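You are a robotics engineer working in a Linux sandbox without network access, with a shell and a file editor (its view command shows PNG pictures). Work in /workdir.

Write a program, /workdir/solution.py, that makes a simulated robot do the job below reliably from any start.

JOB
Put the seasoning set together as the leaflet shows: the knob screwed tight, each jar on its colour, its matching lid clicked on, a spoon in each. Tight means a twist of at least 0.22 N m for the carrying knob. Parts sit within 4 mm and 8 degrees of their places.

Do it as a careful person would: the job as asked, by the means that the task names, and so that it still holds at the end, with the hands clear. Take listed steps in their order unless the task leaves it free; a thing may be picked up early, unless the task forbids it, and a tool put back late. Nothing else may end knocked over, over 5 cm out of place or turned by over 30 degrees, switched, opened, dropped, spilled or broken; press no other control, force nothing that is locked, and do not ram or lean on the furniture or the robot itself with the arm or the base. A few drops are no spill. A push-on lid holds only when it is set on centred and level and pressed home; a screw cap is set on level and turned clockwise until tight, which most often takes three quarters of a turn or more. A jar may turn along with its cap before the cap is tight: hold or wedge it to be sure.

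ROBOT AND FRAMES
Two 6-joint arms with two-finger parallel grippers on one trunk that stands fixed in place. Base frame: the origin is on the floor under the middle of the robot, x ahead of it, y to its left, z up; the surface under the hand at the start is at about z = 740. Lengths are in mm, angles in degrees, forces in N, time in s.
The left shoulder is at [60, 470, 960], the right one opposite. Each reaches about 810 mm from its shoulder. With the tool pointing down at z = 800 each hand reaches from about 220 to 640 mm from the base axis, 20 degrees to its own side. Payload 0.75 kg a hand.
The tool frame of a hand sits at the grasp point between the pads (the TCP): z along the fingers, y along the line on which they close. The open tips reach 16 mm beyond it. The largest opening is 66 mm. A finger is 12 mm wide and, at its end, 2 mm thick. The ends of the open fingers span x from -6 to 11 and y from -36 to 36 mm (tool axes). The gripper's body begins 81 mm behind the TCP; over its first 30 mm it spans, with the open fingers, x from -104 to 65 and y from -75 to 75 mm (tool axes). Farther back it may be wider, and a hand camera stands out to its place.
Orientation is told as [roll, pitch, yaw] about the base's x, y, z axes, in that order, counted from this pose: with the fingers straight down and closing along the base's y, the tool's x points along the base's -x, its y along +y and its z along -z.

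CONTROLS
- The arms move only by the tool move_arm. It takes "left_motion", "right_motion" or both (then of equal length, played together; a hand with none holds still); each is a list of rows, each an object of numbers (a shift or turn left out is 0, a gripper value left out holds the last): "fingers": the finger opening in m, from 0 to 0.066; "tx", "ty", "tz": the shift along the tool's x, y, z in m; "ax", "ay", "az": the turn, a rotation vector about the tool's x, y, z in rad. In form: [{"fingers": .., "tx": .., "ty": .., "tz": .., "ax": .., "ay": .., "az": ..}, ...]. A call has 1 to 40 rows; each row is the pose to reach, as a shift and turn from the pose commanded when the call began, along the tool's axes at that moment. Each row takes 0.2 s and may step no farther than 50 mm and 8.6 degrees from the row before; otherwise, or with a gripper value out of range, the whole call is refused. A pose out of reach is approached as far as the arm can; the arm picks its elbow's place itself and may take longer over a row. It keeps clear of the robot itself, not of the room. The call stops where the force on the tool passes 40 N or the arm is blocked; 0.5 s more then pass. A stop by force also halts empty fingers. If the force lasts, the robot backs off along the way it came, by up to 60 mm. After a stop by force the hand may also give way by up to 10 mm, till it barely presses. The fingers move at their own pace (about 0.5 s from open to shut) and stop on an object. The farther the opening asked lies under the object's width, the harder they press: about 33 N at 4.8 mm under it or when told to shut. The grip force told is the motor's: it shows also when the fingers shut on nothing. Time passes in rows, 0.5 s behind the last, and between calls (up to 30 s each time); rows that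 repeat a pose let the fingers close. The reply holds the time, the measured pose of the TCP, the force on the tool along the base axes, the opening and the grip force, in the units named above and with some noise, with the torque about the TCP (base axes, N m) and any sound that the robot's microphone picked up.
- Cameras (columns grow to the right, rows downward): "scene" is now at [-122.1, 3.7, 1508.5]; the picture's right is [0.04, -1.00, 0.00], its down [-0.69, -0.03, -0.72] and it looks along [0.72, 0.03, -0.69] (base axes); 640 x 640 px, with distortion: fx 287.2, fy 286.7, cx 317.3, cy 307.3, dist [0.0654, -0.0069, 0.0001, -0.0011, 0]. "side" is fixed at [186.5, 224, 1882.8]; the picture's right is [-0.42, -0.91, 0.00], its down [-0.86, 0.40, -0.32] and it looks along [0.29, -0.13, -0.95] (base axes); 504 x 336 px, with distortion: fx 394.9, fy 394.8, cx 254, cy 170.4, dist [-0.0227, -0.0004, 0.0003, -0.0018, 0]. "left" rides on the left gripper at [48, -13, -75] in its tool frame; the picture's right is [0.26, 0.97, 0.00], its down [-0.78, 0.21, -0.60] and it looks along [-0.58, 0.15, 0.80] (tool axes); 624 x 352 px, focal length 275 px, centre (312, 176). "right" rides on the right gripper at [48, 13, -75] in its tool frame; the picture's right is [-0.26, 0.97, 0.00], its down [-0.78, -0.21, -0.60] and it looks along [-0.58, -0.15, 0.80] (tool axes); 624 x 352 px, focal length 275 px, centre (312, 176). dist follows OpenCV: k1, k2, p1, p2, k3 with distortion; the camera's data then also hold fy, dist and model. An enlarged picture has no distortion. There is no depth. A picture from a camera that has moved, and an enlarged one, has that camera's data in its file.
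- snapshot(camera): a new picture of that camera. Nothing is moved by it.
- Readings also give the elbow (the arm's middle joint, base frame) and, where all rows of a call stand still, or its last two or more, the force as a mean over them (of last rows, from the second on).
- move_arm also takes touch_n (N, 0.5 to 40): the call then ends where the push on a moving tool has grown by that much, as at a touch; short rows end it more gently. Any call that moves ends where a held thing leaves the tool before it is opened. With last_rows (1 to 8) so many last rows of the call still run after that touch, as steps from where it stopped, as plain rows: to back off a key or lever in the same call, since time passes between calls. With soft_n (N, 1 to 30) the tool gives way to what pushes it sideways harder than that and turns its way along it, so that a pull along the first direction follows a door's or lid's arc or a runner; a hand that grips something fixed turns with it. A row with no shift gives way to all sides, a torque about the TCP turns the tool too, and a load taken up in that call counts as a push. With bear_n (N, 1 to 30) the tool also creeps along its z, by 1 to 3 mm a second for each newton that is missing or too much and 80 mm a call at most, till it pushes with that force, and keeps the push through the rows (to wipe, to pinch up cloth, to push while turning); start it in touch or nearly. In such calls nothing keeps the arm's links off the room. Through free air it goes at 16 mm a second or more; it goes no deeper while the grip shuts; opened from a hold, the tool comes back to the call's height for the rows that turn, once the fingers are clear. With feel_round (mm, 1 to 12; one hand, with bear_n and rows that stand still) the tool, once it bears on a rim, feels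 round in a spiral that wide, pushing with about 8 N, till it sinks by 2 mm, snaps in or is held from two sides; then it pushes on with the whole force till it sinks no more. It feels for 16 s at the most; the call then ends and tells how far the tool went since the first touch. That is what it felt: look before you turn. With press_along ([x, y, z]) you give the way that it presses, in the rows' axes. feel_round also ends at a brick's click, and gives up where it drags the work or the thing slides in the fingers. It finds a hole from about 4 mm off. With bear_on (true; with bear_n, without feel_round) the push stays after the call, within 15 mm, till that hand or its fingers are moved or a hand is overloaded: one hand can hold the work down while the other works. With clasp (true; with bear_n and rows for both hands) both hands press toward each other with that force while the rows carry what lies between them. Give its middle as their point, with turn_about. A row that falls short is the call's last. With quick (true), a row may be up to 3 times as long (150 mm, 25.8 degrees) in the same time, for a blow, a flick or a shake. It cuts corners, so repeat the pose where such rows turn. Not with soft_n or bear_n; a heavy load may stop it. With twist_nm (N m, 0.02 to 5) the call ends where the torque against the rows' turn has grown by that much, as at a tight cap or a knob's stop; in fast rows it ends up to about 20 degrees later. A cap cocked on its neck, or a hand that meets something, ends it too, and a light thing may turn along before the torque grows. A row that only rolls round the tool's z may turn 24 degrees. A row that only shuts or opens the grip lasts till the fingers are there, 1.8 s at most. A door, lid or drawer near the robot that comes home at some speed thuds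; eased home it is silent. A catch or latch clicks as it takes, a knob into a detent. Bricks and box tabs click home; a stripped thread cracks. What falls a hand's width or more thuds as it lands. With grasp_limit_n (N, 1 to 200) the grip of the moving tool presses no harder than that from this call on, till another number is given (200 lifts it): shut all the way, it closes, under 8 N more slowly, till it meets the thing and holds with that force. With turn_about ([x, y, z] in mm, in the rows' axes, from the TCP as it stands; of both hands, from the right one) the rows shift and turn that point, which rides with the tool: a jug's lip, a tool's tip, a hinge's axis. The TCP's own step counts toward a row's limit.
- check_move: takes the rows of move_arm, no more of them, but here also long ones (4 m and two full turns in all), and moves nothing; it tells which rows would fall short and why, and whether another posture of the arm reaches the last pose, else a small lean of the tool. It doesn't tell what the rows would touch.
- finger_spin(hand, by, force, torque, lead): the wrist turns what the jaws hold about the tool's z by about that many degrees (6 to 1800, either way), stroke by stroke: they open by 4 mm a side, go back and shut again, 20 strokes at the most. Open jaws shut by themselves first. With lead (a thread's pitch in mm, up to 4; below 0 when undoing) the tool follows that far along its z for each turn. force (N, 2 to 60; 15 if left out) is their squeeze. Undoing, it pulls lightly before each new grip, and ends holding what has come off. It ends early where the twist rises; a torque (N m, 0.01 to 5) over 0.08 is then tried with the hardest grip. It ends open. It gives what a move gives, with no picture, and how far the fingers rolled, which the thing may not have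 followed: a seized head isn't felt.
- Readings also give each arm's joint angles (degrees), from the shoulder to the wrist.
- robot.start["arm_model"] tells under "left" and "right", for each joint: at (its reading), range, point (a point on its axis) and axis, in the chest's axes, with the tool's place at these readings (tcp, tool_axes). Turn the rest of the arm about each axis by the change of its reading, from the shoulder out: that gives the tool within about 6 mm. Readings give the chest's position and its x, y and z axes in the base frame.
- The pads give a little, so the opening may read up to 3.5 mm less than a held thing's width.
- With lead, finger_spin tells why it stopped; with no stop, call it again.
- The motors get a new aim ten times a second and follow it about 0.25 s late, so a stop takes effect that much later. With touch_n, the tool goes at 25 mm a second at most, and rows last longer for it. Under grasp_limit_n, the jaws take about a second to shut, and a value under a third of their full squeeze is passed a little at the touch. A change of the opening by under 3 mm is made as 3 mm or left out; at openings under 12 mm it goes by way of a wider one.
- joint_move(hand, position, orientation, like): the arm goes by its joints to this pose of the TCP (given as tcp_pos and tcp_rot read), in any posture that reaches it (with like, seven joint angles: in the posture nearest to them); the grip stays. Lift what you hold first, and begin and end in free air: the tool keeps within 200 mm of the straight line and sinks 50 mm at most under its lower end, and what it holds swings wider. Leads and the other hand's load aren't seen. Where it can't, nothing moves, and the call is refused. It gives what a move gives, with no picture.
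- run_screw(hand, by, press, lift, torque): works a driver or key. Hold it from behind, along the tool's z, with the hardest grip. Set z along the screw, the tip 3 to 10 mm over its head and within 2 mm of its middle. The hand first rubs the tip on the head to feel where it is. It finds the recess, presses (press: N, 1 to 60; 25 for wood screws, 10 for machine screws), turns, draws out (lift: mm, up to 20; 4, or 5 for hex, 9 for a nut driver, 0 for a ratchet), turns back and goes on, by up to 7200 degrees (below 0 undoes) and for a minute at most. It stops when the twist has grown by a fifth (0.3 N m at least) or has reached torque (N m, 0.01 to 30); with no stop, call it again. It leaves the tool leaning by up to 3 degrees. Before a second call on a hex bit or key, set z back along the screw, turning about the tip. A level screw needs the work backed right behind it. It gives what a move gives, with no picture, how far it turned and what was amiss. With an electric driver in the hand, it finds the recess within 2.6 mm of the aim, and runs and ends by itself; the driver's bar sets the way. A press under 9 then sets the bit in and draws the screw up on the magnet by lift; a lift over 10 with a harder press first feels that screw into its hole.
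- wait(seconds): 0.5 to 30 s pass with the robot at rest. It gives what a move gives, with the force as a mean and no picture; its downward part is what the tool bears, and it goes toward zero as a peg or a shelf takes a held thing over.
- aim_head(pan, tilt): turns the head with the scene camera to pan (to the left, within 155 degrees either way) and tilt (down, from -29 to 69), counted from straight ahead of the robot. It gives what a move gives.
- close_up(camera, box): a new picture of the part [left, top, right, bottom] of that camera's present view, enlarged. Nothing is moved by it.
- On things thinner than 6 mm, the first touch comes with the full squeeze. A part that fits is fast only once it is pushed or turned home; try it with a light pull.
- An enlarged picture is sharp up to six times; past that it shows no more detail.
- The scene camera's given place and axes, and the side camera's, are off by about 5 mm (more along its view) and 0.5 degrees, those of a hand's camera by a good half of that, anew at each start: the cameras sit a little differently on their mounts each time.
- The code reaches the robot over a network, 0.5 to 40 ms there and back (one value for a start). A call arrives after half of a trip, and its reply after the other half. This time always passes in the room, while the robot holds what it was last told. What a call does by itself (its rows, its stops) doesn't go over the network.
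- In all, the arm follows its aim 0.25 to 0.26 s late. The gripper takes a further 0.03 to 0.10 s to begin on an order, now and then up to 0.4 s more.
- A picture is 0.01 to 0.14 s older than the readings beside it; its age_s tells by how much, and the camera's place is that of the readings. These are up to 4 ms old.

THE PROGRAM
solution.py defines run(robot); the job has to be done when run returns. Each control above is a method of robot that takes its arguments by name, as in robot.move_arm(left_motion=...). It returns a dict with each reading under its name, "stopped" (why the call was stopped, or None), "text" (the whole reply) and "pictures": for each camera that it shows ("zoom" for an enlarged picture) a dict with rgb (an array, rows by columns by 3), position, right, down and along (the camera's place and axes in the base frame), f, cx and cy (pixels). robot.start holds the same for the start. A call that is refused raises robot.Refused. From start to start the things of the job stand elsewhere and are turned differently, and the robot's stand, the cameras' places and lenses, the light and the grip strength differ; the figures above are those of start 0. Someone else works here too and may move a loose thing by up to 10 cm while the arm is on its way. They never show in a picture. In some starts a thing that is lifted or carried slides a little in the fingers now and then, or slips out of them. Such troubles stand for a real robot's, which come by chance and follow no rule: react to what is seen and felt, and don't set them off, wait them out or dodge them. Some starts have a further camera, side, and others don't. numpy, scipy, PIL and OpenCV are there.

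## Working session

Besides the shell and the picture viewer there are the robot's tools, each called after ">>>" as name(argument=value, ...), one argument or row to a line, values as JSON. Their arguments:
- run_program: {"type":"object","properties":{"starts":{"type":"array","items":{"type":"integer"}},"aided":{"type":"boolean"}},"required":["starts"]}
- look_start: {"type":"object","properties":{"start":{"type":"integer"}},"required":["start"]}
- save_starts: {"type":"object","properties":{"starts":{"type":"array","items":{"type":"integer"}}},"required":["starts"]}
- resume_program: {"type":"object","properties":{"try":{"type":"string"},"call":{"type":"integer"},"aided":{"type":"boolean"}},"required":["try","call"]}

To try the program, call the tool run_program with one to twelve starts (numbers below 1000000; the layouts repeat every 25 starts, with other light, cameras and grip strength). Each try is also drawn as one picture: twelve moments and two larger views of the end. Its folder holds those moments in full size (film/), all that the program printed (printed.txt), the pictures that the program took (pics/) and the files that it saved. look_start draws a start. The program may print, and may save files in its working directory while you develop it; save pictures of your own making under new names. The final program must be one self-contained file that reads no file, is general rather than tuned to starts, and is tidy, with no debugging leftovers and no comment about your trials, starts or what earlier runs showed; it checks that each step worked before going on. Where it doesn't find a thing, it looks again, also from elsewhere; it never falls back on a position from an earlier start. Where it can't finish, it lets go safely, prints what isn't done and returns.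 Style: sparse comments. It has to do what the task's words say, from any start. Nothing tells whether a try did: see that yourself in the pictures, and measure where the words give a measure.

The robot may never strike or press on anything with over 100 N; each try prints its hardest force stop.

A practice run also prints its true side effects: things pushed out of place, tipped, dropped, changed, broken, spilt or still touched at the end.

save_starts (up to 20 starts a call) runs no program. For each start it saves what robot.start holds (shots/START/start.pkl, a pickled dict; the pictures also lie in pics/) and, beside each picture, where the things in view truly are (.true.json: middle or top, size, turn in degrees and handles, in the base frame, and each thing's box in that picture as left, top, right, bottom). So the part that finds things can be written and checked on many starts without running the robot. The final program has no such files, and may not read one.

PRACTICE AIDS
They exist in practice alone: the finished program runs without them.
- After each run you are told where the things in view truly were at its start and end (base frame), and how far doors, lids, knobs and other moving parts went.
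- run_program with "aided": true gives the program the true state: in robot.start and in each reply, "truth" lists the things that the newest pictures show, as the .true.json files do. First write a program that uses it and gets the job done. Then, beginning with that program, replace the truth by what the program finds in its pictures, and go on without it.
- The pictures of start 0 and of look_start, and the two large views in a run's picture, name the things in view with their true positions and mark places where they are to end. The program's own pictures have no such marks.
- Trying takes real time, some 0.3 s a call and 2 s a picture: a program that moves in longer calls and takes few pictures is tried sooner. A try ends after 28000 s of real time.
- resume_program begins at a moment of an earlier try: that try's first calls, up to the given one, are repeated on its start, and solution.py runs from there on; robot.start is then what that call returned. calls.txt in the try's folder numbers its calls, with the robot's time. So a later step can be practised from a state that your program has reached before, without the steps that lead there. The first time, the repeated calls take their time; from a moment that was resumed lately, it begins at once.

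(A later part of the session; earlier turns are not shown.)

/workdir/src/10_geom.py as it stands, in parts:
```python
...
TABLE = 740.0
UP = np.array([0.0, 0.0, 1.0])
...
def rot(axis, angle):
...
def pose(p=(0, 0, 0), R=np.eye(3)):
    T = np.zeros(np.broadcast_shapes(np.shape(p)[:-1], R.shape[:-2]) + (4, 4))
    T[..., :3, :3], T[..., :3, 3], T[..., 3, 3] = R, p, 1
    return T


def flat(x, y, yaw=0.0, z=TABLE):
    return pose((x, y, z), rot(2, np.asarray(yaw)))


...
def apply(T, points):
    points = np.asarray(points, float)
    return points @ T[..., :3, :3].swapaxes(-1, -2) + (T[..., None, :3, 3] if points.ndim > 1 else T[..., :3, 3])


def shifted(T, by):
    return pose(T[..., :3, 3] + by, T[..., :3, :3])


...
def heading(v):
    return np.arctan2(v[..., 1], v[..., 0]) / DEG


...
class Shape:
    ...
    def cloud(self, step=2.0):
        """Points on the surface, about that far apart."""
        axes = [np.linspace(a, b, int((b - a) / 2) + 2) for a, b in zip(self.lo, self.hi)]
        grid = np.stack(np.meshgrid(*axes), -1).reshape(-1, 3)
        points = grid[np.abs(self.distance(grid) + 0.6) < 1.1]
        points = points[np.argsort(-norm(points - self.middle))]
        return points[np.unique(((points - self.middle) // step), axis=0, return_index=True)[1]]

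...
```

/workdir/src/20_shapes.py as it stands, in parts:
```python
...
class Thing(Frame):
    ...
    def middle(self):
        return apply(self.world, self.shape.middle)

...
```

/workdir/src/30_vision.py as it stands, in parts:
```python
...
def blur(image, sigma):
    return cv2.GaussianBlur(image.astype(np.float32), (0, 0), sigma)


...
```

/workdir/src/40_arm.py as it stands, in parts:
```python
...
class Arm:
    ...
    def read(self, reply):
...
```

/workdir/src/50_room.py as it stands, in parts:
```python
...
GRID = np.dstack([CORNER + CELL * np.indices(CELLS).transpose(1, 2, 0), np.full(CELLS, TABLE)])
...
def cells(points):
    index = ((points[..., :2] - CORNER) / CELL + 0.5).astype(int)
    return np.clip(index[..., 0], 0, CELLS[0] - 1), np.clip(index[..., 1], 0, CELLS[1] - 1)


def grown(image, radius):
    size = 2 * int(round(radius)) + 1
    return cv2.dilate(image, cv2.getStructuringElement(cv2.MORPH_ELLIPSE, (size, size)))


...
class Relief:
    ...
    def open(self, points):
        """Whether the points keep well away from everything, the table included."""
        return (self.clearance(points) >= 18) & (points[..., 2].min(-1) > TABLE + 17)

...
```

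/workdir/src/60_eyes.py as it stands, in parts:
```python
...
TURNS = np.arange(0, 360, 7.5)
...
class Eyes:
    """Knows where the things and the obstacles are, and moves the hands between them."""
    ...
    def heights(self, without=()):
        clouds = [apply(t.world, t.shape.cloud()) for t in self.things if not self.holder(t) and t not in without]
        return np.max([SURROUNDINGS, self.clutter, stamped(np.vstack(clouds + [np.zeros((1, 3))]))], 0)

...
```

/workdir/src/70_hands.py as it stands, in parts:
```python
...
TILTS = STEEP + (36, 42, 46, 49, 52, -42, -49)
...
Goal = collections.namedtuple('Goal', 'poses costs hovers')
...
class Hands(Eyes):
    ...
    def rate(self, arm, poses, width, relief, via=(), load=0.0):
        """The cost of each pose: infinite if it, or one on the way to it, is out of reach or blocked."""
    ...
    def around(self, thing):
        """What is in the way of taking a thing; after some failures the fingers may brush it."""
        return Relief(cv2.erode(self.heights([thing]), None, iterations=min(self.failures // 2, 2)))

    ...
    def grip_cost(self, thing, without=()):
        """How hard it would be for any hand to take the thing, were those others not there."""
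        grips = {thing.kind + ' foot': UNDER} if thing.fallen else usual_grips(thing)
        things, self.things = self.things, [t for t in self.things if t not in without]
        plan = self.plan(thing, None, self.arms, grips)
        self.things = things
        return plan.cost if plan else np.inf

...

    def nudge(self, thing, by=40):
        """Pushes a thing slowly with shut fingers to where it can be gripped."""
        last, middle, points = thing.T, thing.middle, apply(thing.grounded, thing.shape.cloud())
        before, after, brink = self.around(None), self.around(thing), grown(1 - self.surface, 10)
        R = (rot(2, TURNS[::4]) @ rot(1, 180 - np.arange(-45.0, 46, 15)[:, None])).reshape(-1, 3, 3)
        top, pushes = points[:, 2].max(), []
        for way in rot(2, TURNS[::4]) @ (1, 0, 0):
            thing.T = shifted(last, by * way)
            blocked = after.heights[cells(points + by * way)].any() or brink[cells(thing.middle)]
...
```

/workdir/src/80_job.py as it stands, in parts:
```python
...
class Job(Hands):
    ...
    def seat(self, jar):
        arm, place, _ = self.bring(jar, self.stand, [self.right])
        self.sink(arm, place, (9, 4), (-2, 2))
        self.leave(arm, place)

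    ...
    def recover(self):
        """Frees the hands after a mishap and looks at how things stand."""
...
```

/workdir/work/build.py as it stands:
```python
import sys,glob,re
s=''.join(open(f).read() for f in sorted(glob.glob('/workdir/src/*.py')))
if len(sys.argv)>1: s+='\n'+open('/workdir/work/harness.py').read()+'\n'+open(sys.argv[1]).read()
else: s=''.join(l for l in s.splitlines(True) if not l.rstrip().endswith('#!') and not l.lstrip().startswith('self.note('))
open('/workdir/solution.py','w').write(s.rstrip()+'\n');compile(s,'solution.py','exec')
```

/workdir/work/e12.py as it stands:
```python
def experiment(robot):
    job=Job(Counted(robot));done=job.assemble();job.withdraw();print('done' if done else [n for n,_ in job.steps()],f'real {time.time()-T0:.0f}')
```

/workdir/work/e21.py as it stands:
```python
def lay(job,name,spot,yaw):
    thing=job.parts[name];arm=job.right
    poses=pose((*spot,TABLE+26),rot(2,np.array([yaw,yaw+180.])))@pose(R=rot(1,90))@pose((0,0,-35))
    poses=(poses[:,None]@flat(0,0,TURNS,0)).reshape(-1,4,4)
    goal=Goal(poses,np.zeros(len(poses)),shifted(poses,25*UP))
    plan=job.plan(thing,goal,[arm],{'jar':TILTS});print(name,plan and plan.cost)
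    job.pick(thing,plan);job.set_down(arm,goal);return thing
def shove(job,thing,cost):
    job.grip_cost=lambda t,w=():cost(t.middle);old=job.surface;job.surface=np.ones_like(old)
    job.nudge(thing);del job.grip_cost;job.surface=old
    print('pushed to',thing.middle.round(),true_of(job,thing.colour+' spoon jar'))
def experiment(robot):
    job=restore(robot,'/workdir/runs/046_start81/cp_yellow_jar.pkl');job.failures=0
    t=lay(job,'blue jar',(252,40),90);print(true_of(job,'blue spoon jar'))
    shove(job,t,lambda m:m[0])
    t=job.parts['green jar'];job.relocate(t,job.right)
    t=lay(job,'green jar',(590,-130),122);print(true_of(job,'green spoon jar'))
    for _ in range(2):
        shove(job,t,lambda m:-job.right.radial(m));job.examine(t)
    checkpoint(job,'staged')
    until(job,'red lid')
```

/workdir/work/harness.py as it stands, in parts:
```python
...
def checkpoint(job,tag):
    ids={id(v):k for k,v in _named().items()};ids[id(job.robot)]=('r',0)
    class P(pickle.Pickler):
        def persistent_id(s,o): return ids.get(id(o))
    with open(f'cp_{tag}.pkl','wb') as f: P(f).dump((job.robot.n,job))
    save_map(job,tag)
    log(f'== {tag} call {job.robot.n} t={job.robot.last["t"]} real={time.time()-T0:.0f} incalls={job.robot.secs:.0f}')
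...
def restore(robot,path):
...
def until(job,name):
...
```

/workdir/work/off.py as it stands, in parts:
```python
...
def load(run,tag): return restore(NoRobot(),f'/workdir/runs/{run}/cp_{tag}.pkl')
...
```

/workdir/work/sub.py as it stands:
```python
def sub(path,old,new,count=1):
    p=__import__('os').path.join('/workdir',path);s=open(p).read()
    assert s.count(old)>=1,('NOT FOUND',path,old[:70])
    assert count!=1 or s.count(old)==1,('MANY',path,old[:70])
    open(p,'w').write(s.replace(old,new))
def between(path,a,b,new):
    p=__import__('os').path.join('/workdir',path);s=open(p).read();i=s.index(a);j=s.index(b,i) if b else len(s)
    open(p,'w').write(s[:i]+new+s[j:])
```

```bash
cd /workdir && cat > /tmp/a.py <<'E'
exec(open('/workdir/work/off.py').read())
job=load('046_start81','yellow_jar');job.failures=0
print(job.robot.n,[(t.name,t.middle.round()[:2].tolist()) for t in job.things if t.parent is None])
for name,spots in (('blue jar',[(250,-260),(250,-330),(250,60),(260,130)]),('green jar',[(590,-130),(600,-250),(620,-400)])):
  thing=job.parts[name];arm=job.right
  for spot in spots:
    out=[]
    for yaw in range(0,360,30):
        poses=pose((*spot,TABLE+26),rot(2,np.array([yaw,yaw+180.])))@pose(R=rot(1,90))@pose((0,0,-35))
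        poses=(poses[:,None]@flat(0,0,TURNS,0)).reshape(-1,4,4)
        goal=Goal(poses,np.zeros(len(poses)),shifted(poses,25*UP))
        if yaw<180:
            plan=job.plan(thing,goal,[arm],{'jar':TILTS});out.append((yaw,plan and round(float(plan.cost))))
    print(name,spot,out,flush=True)
E
python3 /tmp/a.py
```

```text
449 [('stand', [370.0, -108.0]), ('rack', [477.0, 374.0]), ('peg board', [257.0, 210.0]), ('red lid', [302.0, -265.0]), ('yellow lid', [389.0, -356.0]), ('green lid', [290.0, -385.0]), ('blue lid', [523.0, -262.0]), ('blue jar', [419.0, -261.0]), ('spoon', [578.0, 267.0]), ('spoon', [489.0, 467.0]), ('spoon', [400.0, 481.0]), ('green jar', [206.0, -208.0]), ('spoon', [616.0, 375.0])]
blue jar (250, -260) [(0, 6), (30, None), (60, None), (90, None), (120, 6), (150, 6)]
blue jar (250, -330) [(0, 7), (30, 7), (60, 6), (90, 17), (120, 5), (150, 5)]
blue jar (250, 60) [(0, None), (30, None), (60, None), (90, 11), (120, 18), (150, None)]
blue jar (260, 130) [(0, None), (30, None), (60, 12), (90, 5), (120, 6), (150, 7)]
green jar (590, -130) [(0, 29), (30, 16), (60, 12), (90, None), (120, None), (150, 34)]
green jar (600, -250) [(0, 13), (30, 8), (60, 9), (90, 12), (120, None), (150, 9)]
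green jar (620, -400) [(0, 9), (30, 7), (60, 6), (90, 6), (120, 7), (150, 8)]
```

```bash
cd /workdir && sed -i "s/(252,40),90/(250,60),90/; s/(590,-130),122/(600,-200),60/" work/e21.py && python3 work/build.py work/e21.py
```

```text
(no output)
```

>>> resume_program(
  try="046_start81",
  call=449,
  aided=true,
)

```text
start 81: the program ran to its end; ended at 811 s after 43 calls; force stops 0; side effects: cruet jar blue is still touched; picture: runs/056_start81/film.png
truly, at the start (base frame, mm): seasoning stand base middle [386.0, 18.0, 815.0], turned -99.0 degrees; short spacer middle [302.0, 465.0, 751.0], turned -164.0 degrees; jar guard middle [434.0, 224.0, 754.0], turned -92.0 degrees; long spacer middle [262.0, -26.0, 775.0], turned -119.0 degrees; red spoon jar middle [563.0, -55.0, 775.0], turned -53.0 degrees; stopper spoon middle [618.0, 374.0, 756.0], turned 32.0 degrees; yellow spoon jar middle [359.0, -125.0, 775.0], turned -168.0 degrees; stopper spoon middle [400.0, 481.0, 755.0], turned -115.0 degrees; green spoon jar middle [210.0, -210.0, 775.0], turned -173.0 degrees; stopper spoon middle [578.0, 267.0, 756.0], turned -161.0 degrees; blue spoon jar middle [422.0, -259.0, 775.0], turned -114.0 degrees; stopper spoon middle [489.0, 466.0, 756.0], turned 81.0 degrees; carrying knob middle [510.0, -130.0, 756.0], turned 150.0 degrees; red jar lid middle [307.0, -264.0, 747.0], turned -65.0 degrees; yellow jar lid middle [394.0, -354.0, 747.0], turned -2.0 degrees; green jar lid middle [295.0, -383.0, 747.0], turned -95.0 degrees
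truly, at the end (base frame, mm): seasoning stand base middle [373.0, -107.0, 815.0], turned -136.0 degrees; jar guard middle [374.0, -108.0, 794.0], turned 134.0 degrees; long spacer middle [373.0, -108.0, 843.0], turned 170.0 degrees; red spoon jar middle [373.0, -48.0, 788.0], turned -129.0 degrees; stopper spoon middle [618.0, 374.0, 756.0], turned 32.0 degrees; yellow spoon jar middle [312.0, -107.0, 788.0], turned 176.0 degrees; stopper spoon middle [400.0, 481.0, 755.0], turned -115.0 degrees; green spoon jar middle [496.0, -357.0, 775.0], turned 27.0 degrees; stopper spoon middle [578.0, 267.0, 756.0], turned -161.0 degrees; blue spoon jar middle [201.0, 66.0, 765.0], turned -6.0 degrees; stopper spoon middle [489.0, 466.0, 756.0], turned 81.0 degrees; carrying knob middle [373.0, -107.0, 894.0], turned 60.0 degrees; red jar lid middle [307.0, -264.0, 747.0], turned -65.0 degrees; yellow jar lid middle [394.0, -354.0, 747.0], turned -2.0 degrees; green jar lid middle [295.0, -383.0, 747.0], turned -95.0 degrees; blue jar lid middle [527.0, -260.0, 747.0], turned 97.0 degrees
blue jar 10.835767239923419
[(257, 61, 766, -1.0, 90)]
pushed to [211.  61. 766.] [(201, 66, 766, -7.0, 90)]
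green jar None
pick:1639 <lay:2514 <experiment:2524 <run:2470 TypeError('cannot unpack non-iterable NoneType object')
```

```bash
cd /workdir && python3 - <<'E'
s=open('work/e21.py').read()
a=s.index("    t=job.parts['green jar']")
s=s[:a]+"""    checkpoint(job,'staged')
    job.seat(job.parts['green jar'])
    until(job,'red lid')
"""
open('work/e23.py','w').write(s)
E
python3 work/build.py work/e23.py
```

```text
(no output)
```

>>> resume_program(
  try="046_start81",
  call=449,
  aided=true,
)

```text
start 81: the program ran to its end; ended at 795 s after 38 calls; force stops 0; side effects: none; picture: runs/057_start81/film.png
truly, at the start (base frame, mm): seasoning stand base middle [386.0, 18.0, 815.0], turned -99.0 degrees; short spacer middle [302.0, 465.0, 751.0], turned -164.0 degrees; jar guard middle [434.0, 224.0, 754.0], turned -92.0 degrees; long spacer middle [262.0, -26.0, 775.0], turned -119.0 degrees; red spoon jar middle [563.0, -55.0, 775.0], turned -53.0 degrees; stopper spoon middle [618.0, 374.0, 756.0], turned 32.0 degrees; yellow spoon jar middle [359.0, -125.0, 775.0], turned -168.0 degrees; stopper spoon middle [400.0, 481.0, 755.0], turned -115.0 degrees; green spoon jar middle [210.0, -210.0, 775.0], turned -173.0 degrees; stopper spoon middle [578.0, 267.0, 756.0], turned -161.0 degrees; blue spoon jar middle [422.0, -259.0, 775.0], turned -114.0 degrees; stopper spoon middle [489.0, 466.0, 756.0], turned 81.0 degrees; carrying knob middle [510.0, -130.0, 756.0], turned 150.0 degrees; red jar lid middle [307.0, -264.0, 747.0], turned -65.0 degrees; yellow jar lid middle [394.0, -354.0, 747.0], turned -2.0 degrees; green jar lid middle [295.0, -383.0, 747.0], turned -95.0 degrees
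truly, at the end (base frame, mm): seasoning stand base middle [373.0, -107.0, 815.0], turned -136.0 degrees; jar guard middle [374.0, -108.0, 794.0], turned 134.0 degrees; long spacer middle [373.0, -108.0, 843.0], turned 170.0 degrees; red spoon jar middle [373.0, -48.0, 788.0], turned -129.0 degrees; stopper spoon middle [618.0, 374.0, 756.0], turned 32.0 degrees; yellow spoon jar middle [312.0, -107.0, 788.0], turned 176.0 degrees; stopper spoon middle [400.0, 481.0, 755.0], turned -115.0 degrees; green spoon jar middle [266.0, -295.0, 766.0], turned 1.0 degrees; stopper spoon middle [578.0, 267.0, 756.0], turned -161.0 degrees; blue spoon jar middle [207.0, 61.0, 766.0], turned -1.0 degrees; stopper spoon middle [489.0, 466.0, 756.0], turned 81.0 degrees; carrying knob middle [373.0, -107.0, 894.0], turned 60.0 degrees; red jar lid middle [313.0, -263.0, 747.0], turned -68.0 degrees; yellow jar lid middle [394.0, -354.0, 747.0], turned -2.0 degrees; green jar lid middle [295.0, -383.0, 747.0], turned -95.0 degrees; blue jar lid middle [527.0, -260.0, 747.0], turned 97.0 degrees
blue jar 10.835767239923419
[(258, 60, 766, -1.0, 90)]
pushed to [212.  60. 766.] [(207, 61, 766, -1.0, 90)]
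[486] STOP stopped in row 5 (right hand): the held thing left the tool; the commanded pose is now the
follow:926 <travel:1187 <carry:1741 <bring:2075 <seat:2250 <experiment:2524 <run:2470 Mishap('the right arm did not get through: stopped in row 5 (right hand): the held thing left the tool; the commanded pose is now the measured one')
```

```bash
cd /workdir && sed -i "/job.seat(job.parts/d" work/e23.py && python3 work/build.py work/e23.py
```

```text
(no output)
```

>>> resume_program(
  try="046_start81",
  call=449,
  aided=true,
)

```text
start 81: the program ran to its end; ended at 1019 s after 197 calls; force stops 0; side effects: cruet jar blue is still touched; picture: runs/058_start81/film.png
truly, at the start (base frame, mm): seasoning stand base middle [386.0, 18.0, 815.0], turned -99.0 degrees; short spacer middle [302.0, 465.0, 751.0], turned -164.0 degrees; jar guard middle [434.0, 224.0, 754.0], turned -92.0 degrees; long spacer middle [262.0, -26.0, 775.0], turned -119.0 degrees; red spoon jar middle [563.0, -55.0, 775.0], turned -53.0 degrees; stopper spoon middle [618.0, 374.0, 756.0], turned 32.0 degrees; yellow spoon jar middle [359.0, -125.0, 775.0], turned -168.0 degrees; stopper spoon middle [400.0, 481.0, 755.0], turned -115.0 degrees; green spoon jar middle [210.0, -210.0, 775.0], turned -173.0 degrees; stopper spoon middle [578.0, 267.0, 756.0], turned -161.0 degrees; blue spoon jar middle [422.0, -259.0, 775.0], turned -114.0 degrees; stopper spoon middle [489.0, 466.0, 756.0], turned 81.0 degrees; carrying knob middle [510.0, -130.0, 756.0], turned 150.0 degrees; red jar lid middle [307.0, -264.0, 747.0], turned -65.0 degrees; yellow jar lid middle [394.0, -354.0, 747.0], turned -2.0 degrees; green jar lid middle [295.0, -383.0, 747.0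], turned -95.0 degrees
truly, at the end (base frame, mm): seasoning stand base middle [373.0, -107.0, 815.0], turned -136.0 degrees; jar guard middle [374.0, -108.0, 794.0], turned 134.0 degrees; long spacer middle [373.0, -108.0, 843.0], turned 170.0 degrees; red spoon jar middle [373.0, -48.0, 788.0], turned -129.0 degrees; stopper spoon middle [618.0, 374.0, 756.0], turned 32.0 degrees; yellow spoon jar middle [312.0, -107.0, 788.0], turned 176.0 degrees; stopper spoon middle [400.0, 481.0, 755.0], turned -115.0 degrees; green spoon jar middle [219.0, -128.0, 766.0], turned 174.0 degrees; stopper spoon middle [578.0, 267.0, 756.0], turned -161.0 degrees; blue spoon jar middle [199.0, 60.0, 766.0], turned 180.0 degrees; stopper spoon middle [489.0, 466.0, 756.0], turned 81.0 degrees; carrying knob middle [373.0, -107.0, 894.0], turned 60.0 degrees; red jar lid middle [307.0, -264.0, 747.0], turned -65.0 degrees; yellow jar lid middle [394.0, -354.0, 747.0], turned -2.0 degrees; green jar lid middle [295.0, -383.0, 747.0], turned -95.0 degrees; blue jar lid middle [527.0, -260.0, 747.0], turned 97.0 degrees
blue jar 10.835767239923419
[(247, 60, 765, 0.0, 90)]
pushed to [210.  60. 766.] [(199, 60, 766, 180.0, 90)]
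[486] STOP stopped in row 1 (right hand): the held thing left the tool; the commanded pose is now the
Trouble with green jar: the right arm did not get through: stopped in row 1 (right hand): the held thing left the tool; the commanded pose is now the measured one.
  [487] [536] STOP stopped in row 5 (right hand): the held thing left the tool; the commanded pose is now the
Trouble with green jar: the right arm did not get through: stopped in row 5 (right hand): the held thing left the tool; the commanded pose is now the measured one.
  [537] Trouble with green jar: the green jar can be neither taken nor pushed.
  [551] Trouble with green jar: the green jar can be neither taken nor pushed.
  [564] Trouble with green jar: the green jar can be neither taken nor pushed.
  [577] Trouble with green jar: the green jar can be neither taken nor pushed.
  [592] Trouble with green jar: the green jar can be neither taken nor pushed.
  [605] Trouble with green jar: the green jar can be neither taken nor pushed.
  [619] Trouble with green jar: the green jar can be neither taken nor pushed.
  [632] Trouble with green jar: the green jar can be neither taken nor pushed.
```

```bash
cd /workdir && grep -v "measure\|stage" runs/058_start81/log.txt | cut -c1-170 | sed -n 14,75p; ls runs/058_start81/film
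```

```text
** recover
== rec1 call 487 t=794.5 real=50 incalls=46
[507] hunt [ 240. -220.  752.]
[510] hunt [240. 200. 752.]
[513] hunt [ 440. -160.  752.]
[516] hunt [580. 420. 752.]
[518] hunt [440. 480. 752.]
[521] hunt [ 280. -360.  752.]
[522] found green jar 0.63 [ 204. -213.  775.] 0.58
[526] examine green jar 0.66 0.66 [ 204. -213.  775.] [0. 0. 1.]
[526] examine green jar 0.27 0.66 [ 204. -213.  775.] [0. 0. 1.]
[526] fetch green jar ('right', 3.9, array([-0.34,  0.  , -0.94]))
[528] sight green jar 0.72 [-0.3 -1.1 -0.5]
[530] sight green jar 0.7 [-0.2  0.2 -0.1]
[533] gripped green jar 50.6 [ 0.1 -1.  -0.8]
[535] hold green jar 0.7 [ 0.9  0.2  0.4  0.1 -0.4 -0. ] [0.88 0.7 ]
** recover
== rec2 call 537 t=863.0 real=116 incalls=99
[547] found green jar 0.52 [ 216. -128.  765.] 0.55
[551] examine green jar 0.65 0.58 [ 215. -126.  765.] [0.11 0.99 0.01]
[551] examine green jar 0.39 0.58 [ 215. -126.  765.] [0.11 0.99 0.01]
[551] fetch green jar None
[551] nudge green jar inf left [[-0.71, 0.0, -0.71], [188.23, -126.38, 766.59]] [40.  0.  0.] [10.  0.  0.]
** FAILED Mishap('the green jar can be neither taken nor pushed')
** recover
== rec3 call 551 t=880.1 real=139 incalls=116
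[564] examine green jar 0.69 0.55 [ 216. -124.  763.] [ 0.11  0.99 -0.  ]
[564] examine green jar 0.52 0.55 [ 216. -124.  763.] [ 0.11  0.99 -0.  ]
[564] fetch green jar None
[564] nudge green jar inf left [[-0.71, 0.0, -0.71], [189.25, -124.48, 766.5]] [40.  0.  0.] [10.  0.  0.]
** FAILED Mishap('the green jar can be neither taken nor pushed')
** recover
== rec4 call 564 t=898.2 real=160 incalls=131
[577] examine green jar 0.66 0.59 [ 214. -126.  766.] [0.12 0.99 0.  ]
[577] examine green jar 0.4 0.59 [ 214. -126.  766.] [0.12 0.99 0.  ]
[577] fetch green jar None
[577] nudge green jar inf left [[-0.71, 0.0, -0.71], [188.03, -126.47, 766.55]] [40.  0.  0.] [10.  0.  0.]
** FAILED Mishap('the green jar can be neither taken nor pushed')
** recover
== rec5 call 577 t=917.1 real=182 incalls=146
[592] examine green jar 0.64 0.59 [ 215. -127.  765.] [0.11 0.99 0.  ]
[592] examine green jar 0.37 0.59 [ 215. -127.  765.] [0.11 0.99 0.  ]
[592] fetch green jar None
[592] nudge green jar inf left [[-0.71, 0.0, -0.71], [188.5, -126.7, 766.51]] [40.  0.  0.] [10.  0.  0.]
** FAILED Mishap('the green jar can be neither taken nor pushed')
** recover
== rec6 call 592 t=941.8 real=207 incalls=164
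[605] examine green jar 0.5 0.64 [ 217. -127.  763.] [0.11 0.99 0.02]
[605] examine green jar 0.36 0.64 [ 217. -127.  763.] [0.11 0.99 0.02]
[605] fetch green jar None
[605] nudge green jar inf left [[-0.71, 0.0, -0.71], [190.52, -126.63, 766.77]] [40.  0.  0.] [10.  0.  0.]
** FAILED Mishap('the green jar can be neither taken nor pushed')
** recover
== rec7 call 605 t=961.6 real=227 incalls=180
[619] examine green jar 0.64 0.58 [ 215. -126.  765.] [0.11 0.99 0.  ]
[619] examine green jar 0.36 0.58 [ 215. -126.  765.] [0.11 0.99 0.  ]
[619] fetch green jar None
[619] nudge green jar inf left [[-0.71, 0.0, -0.71], [188.75, -126.3, 766.53]] [40.  0.  0.] [10.  0.  0.]
** FAILED Mishap('the green jar can be neither taken nor pushed')
** recover
== rec8 call 619 t=981.2 real=250 incalls=196
[632] examine green jar 0.56 0.62 [ 217. -127.  763.] [0.11 0.99 0.02]
00_720s.png
01_754s.png
02_754s.png
03_775s.png
04_817s.png
05_860s.png
06_860s.png
07_908s.png
08_956s.png
09_1012s.png
10_1012s.png
11_1019s.png
```

View /workdir/runs/058_start81/film.png

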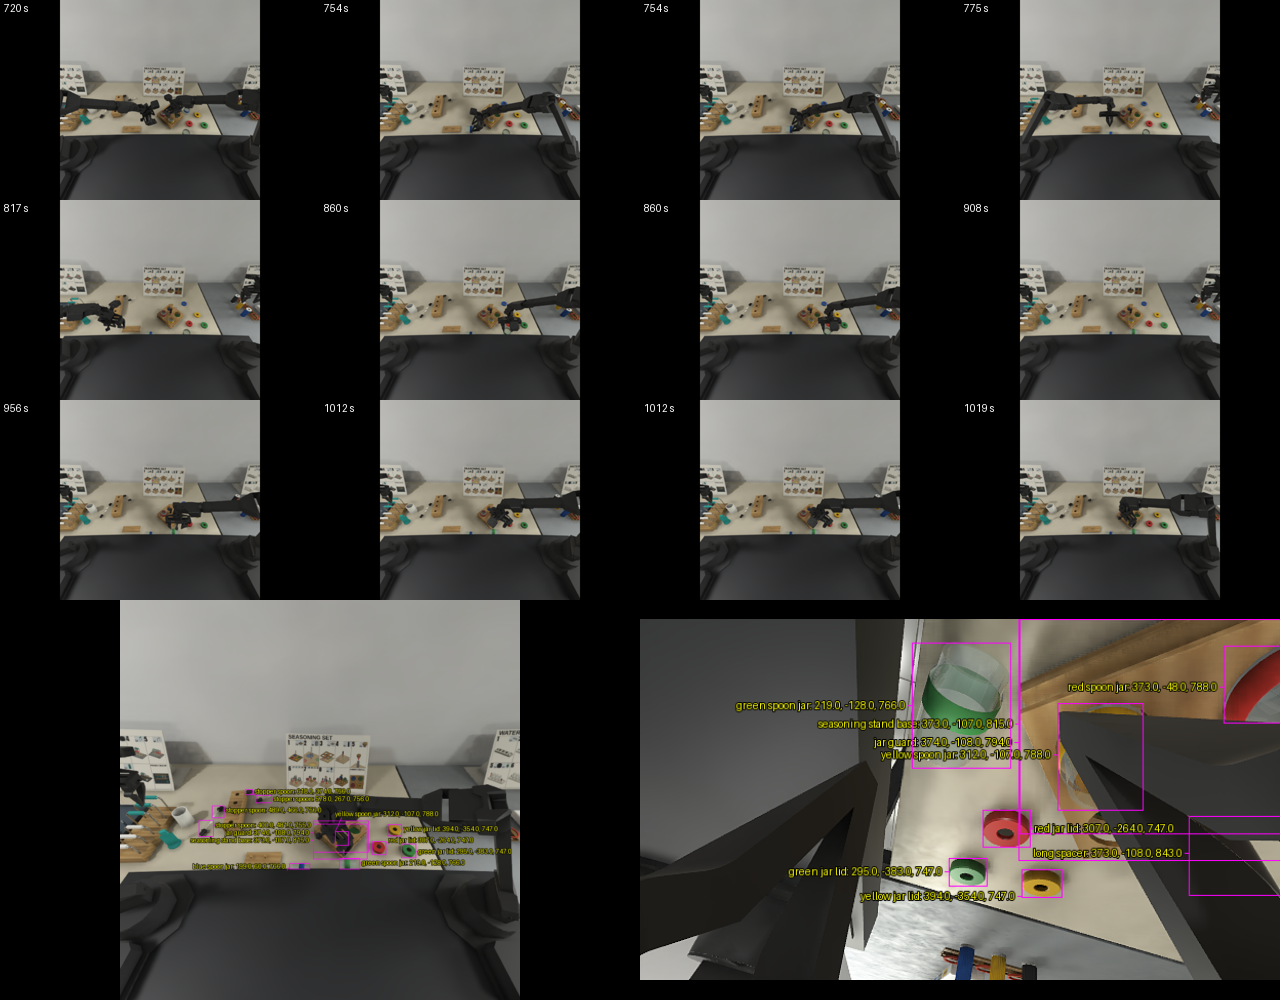

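```bash
cd /workdir && cat > /tmp/a.py <<'E'
exec(open('/workdir/work/off.py').read())
self=job=load('058_start81','rec3');job.failures=1
for name in ('green jar','blue jar'):
    thing=job.parts[name];print(name,thing in job.things,thing.middle,thing.axis)
    print('table edge',[GRID[np.argmax(job.surface[:,cells(np.array([0,y]))[1]]),0,0] for y in (-200.,-128.,60.)])
    last, middle, points = thing.T, thing.middle, apply(thing.grounded, thing.shape.cloud())
    before, after, brink = self.around(None), self.around(thing), grown(1 - self.surface, 10)
    R = (rot(2, TURNS[::4]) @ rot(1, 180 - np.arange(-45.0, 46, 15)[:, None])).reshape(-1, 3, 3)
    top = points[:, 2].max()
    for way in rot(2, TURNS[::4]) @ (1, 0, 0):
        out=[]
        for by in (40,80,120):
            thing.T = shifted(last, by * way)
            blocked = after.heights[cells(points + by * way)].any(), brink[cells(thing.middle)]
            t0=time.time();gain = np.inf if blocked[0] else self.grip_cost(thing)
            thing.T = last;cs=[]
            for arm, (level, gap) in itertools.product(self.arms, (((2 * TABLE + top) / 3, 10), (top - 6, 5))):
                behind = ((points[points[:, 2] > level] - middle) @ way).min() - gap
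                starts = pose(np.r_[(middle + behind * way)[:2], level] - R @ (3, 0, 16), R)
                ends = shifted(starts, (by + gap) * way)
                cost = self.rate(arm, starts, 0, before, [shifted(starts, 50 * UP)]) + self.rate(arm, ends, 0, after)
                cs.append(cost.min())
            out.append(f'{int(blocked[0])}{int(blocked[1])} g{gain:.0f} '+'/'.join(f'{c:.0f}' for c in cs))
        print(round(heading(way)),' | '.join(out),flush=True)
E
time python3 /tmp/a.py
```

```text
green jar True [ 214.5  -126.38  765.48] [0.11 0.99 0.01]
table edge [np.float64(220.0), np.float64(220.0), np.float64(220.0)]
0 10 ginf inf/47/inf/inf | 10 ginf inf/inf/inf/inf | 10 ginf inf/inf/inf/inf
30 10 ginf inf/inf/inf/inf | 10 ginf inf/inf/inf/inf | 10 ginf inf/inf/inf/inf
60 11 ginf inf/inf/46/14 | 10 ginf inf/inf/inf/21 | 00 ginf inf/inf/inf/41
90 01 ginf inf/inf/10/15 | 01 ginf inf/inf/18/15 | 11 ginf inf/inf/18/13
120 11 ginf inf/9/6/6 | 11 ginf inf/inf/46/11 | 11 ginf inf/inf/inf/inf
150 11 ginf inf/18/8/7 | 11 ginf inf/inf/inf/inf | 11 ginf inf/inf/inf/inf
180 11 ginf inf/19/inf/18 | 11 ginf inf/inf/inf/inf | 11 ginf inf/inf/inf/inf
-150 11 ginf inf/8/inf/7 | 11 ginf inf/inf/inf/inf | 11 ginf inf/inf/inf/inf
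-120 11 ginf 11/12/10/13 | 11 ginf inf/19/inf/19 | 11 ginf inf/inf/inf/inf
-90 01 ginf 19/16/13/14 | 01 ginf inf/26/17/15 | 01 ginf inf/inf/17/15
-60 01 g6 inf/17/inf/15 | 00 g2 inf/48/inf/15 | 10 ginf inf/inf/inf/15
-30 10 ginf inf/47/inf/42 | 10 ginf inf/inf/inf/45 | 10 ginf inf/inf/inf/46
blue jar True [210.47  59.94 766.  ] [-0. -1.  0.]
table edge [np.float64(220.0), np.float64(220.0), np.float64(220.0)]
0 00 g2 inf/inf/inf/inf | 00 g0 inf/inf/inf/inf | 00 g1 inf/inf/inf/inf
30 00 g2 inf/inf/inf/inf | 00 g1 inf/inf/inf/inf | 00 g1 inf/inf/inf/inf
60 01 g6 inf/41/inf/41 | 10 ginf inf/40/inf/42 | 10 ginf inf/40/inf/43
90 01 ginf 44/41/43/41 | 11 ginf 44/41/43/43 | 11 ginf 44/41/inf/55
120 11 ginf 6/6/7/7 | 11 ginf 11/18/47/54 | 11 ginf inf/inf/inf/inf
150 11 ginf 3/7/4/8 | 11 ginf inf/inf/inf/inf | 11 ginf inf/inf/inf/inf
180 11 ginf 7/53/20/82 | 11 ginf inf/inf/inf/inf | 11 ginf inf/inf/inf/inf
-150 11 ginf 2/3/4/5 | 11 ginf inf/inf/inf/inf | 11 ginf inf/inf/inf/inf
-120 11 ginf 3/12/10/14 | 11 ginf 8/24/49/26 | 11 ginf inf/inf/inf/inf
-90 01 ginf 7/13/inf/29 | 01 ginf 7/13/inf/29 | 11 ginf 7/13/inf/29
-60 01 g6 inf/14/inf/inf | 00 g2 inf/13/inf/inf | 10 ginf inf/14/inf/inf
-30 00 g2 inf/inf/inf/inf | 00 g0 inf/inf/inf/inf | 10 ginf inf/inf/inf/inf
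real	0m4.434s
user	0m4.444s
sys	0m0.156s
```

```bash
cd /workdir && python3 - <<'E'
import sys;sys.path.insert(0,'/workdir/work')
from sub import *
f='src/70_hands.py'
sub(f,"def nudge(self, thing, by=40):","def nudge(self, thing):")
sub(f,"before, after, brink = self.around(None), self.around(thing), grown(1 - self.surface, 10)",
"before, after, brink = self.around(None), self.around(thing), blur(1 - self.surface, 6)")
sub(f,'''        for way in rot(2, TURNS[::4]) @ (1, 0, 0):
            thing.T = shifted(last, by * way)
            blocked = after.heights[cells(points + by * way)].any() or brink[cells(thing.middle)]
            gain = np.inf if blocked else self.grip_cost(thing)
''','''        for way, by in itertools.product(rot(2, TURNS[::2]) @ (1, 0, 0), (40, 70)):
            thing.T = shifted(last, by * way)
            blocked = any(after.heights[cells(points + step * way)].any() for step in (40, by))
            blocked |= brink[cells(thing.middle)] > brink[cells(middle)] + 0.05
            gain = np.inf if blocked else self.grip_cost(thing) + by / 20
''')
E
cat > work/e24.py <<'E'
def experiment(robot):
    job=restore(robot,'/workdir/runs/058_start81/cp_rec2.pkl');job.recover()
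    until(job,'red lid')
E
cat > /tmp/a.py <<'E'
exec(open('/workdir/work/off.py').read())
self=job=load('058_start81','rec3');job.failures=1
Eyes.note=lambda s,*a:print(*a)
for name in ('green jar','blue jar'):
    t0=time.time()
    try: job.nudge(job.parts[name])
    except AttributeError as e: print(e,time.time()-t0)
E
python3 /tmp/a.py; python3 work/build.py work/e23.py; cat runs/058_start81/calls.txt | head -3
```

```text
nudge None None green jar 16.5 right [[-0.5, 0.0, -0.87], [200.43, -92.66, 801.54]] [ 35.   -60.62   0.  ] [ 2.5  -4.33  0.  ]
'NoRobot' object has no attribute 'move_arm' 2.1662402153015137
nudge None None blue jar 2.7 left [[-0.61, -0.35, -0.71], [209.03, 115.44, 766.46]] [ 18.12 -67.61   0.  ] [ 2.59 -9.66  0.  ]
'NoRobot' object has no attribute 'move_arm' 2.379582166671753
1 1.1 s joint_move
2 4.5 s move_arm
3 5.2 s joint_move
```

>>> resume_program(
  try="046_start81",
  call=449,
  aided=true,
)

```text
start 81: the program ran to its end; ended at 1047 s after 161 calls; force stops 0; side effects: none; picture: runs/059_start81/film.png
truly, at the start (base frame, mm): seasoning stand base middle [386.0, 18.0, 815.0], turned -99.0 degrees; short spacer middle [302.0, 465.0, 751.0], turned -164.0 degrees; jar guard middle [434.0, 224.0, 754.0], turned -92.0 degrees; long spacer middle [262.0, -26.0, 775.0], turned -119.0 degrees; red spoon jar middle [563.0, -55.0, 775.0], turned -53.0 degrees; stopper spoon middle [618.0, 374.0, 756.0], turned 32.0 degrees; yellow spoon jar middle [359.0, -125.0, 775.0], turned -168.0 degrees; stopper spoon middle [400.0, 481.0, 755.0], turned -115.0 degrees; green spoon jar middle [210.0, -210.0, 775.0], turned -173.0 degrees; stopper spoon middle [578.0, 267.0, 756.0], turned -161.0 degrees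; blue spoon jar middle [422.0, -259.0, 775.0], turned -114.0 degrees; stopper spoon middle [489.0, 466.0, 756.0], turned 81.0 degrees; carrying knob middle [510.0, -130.0, 756.0], turned 150.0 degrees; red jar lid middle [307.0, -264.0, 747.0], turned -65.0 degrees; yellow jar lid middle [394.0, -354.0, 747.0], turned -2.0 degrees; green jar lid middle [295.0, -383.0, 747.0], turned -95.0 degrees
truly, at the end (base frame, mm): seasoning stand base middle [373.0, -107.0, 815.0], turned -136.0 degrees; short spacer middle [373.0, -108.0, 769.0], turned 66.0 degrees; jar guard middle [374.0, -108.0, 794.0], turned 134.0 degrees; long spacer middle [373.0, -108.0, 843.0], turned 170.0 degrees; red spoon jar middle [373.0, -48.0, 788.0], turned -129.0 degrees; stopper spoon middle [618.0, 374.0, 756.0], turned 32.0 degrees; yellow spoon jar middle [312.0, -107.0, 788.0], turned 176.0 degrees; stopper spoon middle [400.0, 481.0, 755.0], turned -115.0 degrees; green spoon jar middle [373.0, -168.0, 788.0], turned 52.0 degrees; stopper spoon middle [578.0, 267.0, 756.0], turned -161.0 degrees; blue spoon jar middle [435.0, -108.0, 788.0], turned -87.0 degrees; stopper spoon middle [489.0, 466.0, 756.0], turned 81.0 degrees; carrying knob middle [373.0, -107.0, 894.0], turned 60.0 degrees; red jar lid middle [307.0, -264.0, 747.0], turned -65.0 degrees; yellow jar lid middle [394.0, -354.0, 747.0], turned -2.0 degrees; green jar lid middle [295.0, -383.0, 747.0], turned -95.0 degrees
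blue jar 10.835767239923419
[(256, 61, 766, -1.0, 90)]
pushed to [212.  52. 766.] [(213, 62, 766, -1.0, 90)]
Trouble with blue jar: the blue jar cannot be taken where it is.
  [508]
```

```bash
cd /workdir && python3 work/build.py && python3 work/lint.py; awk 'length>120{print FILENAME": "FNR": "length}' solution.py; python3 work/build.py work/e12.py
```

```text
undefined sink {'play'}
```

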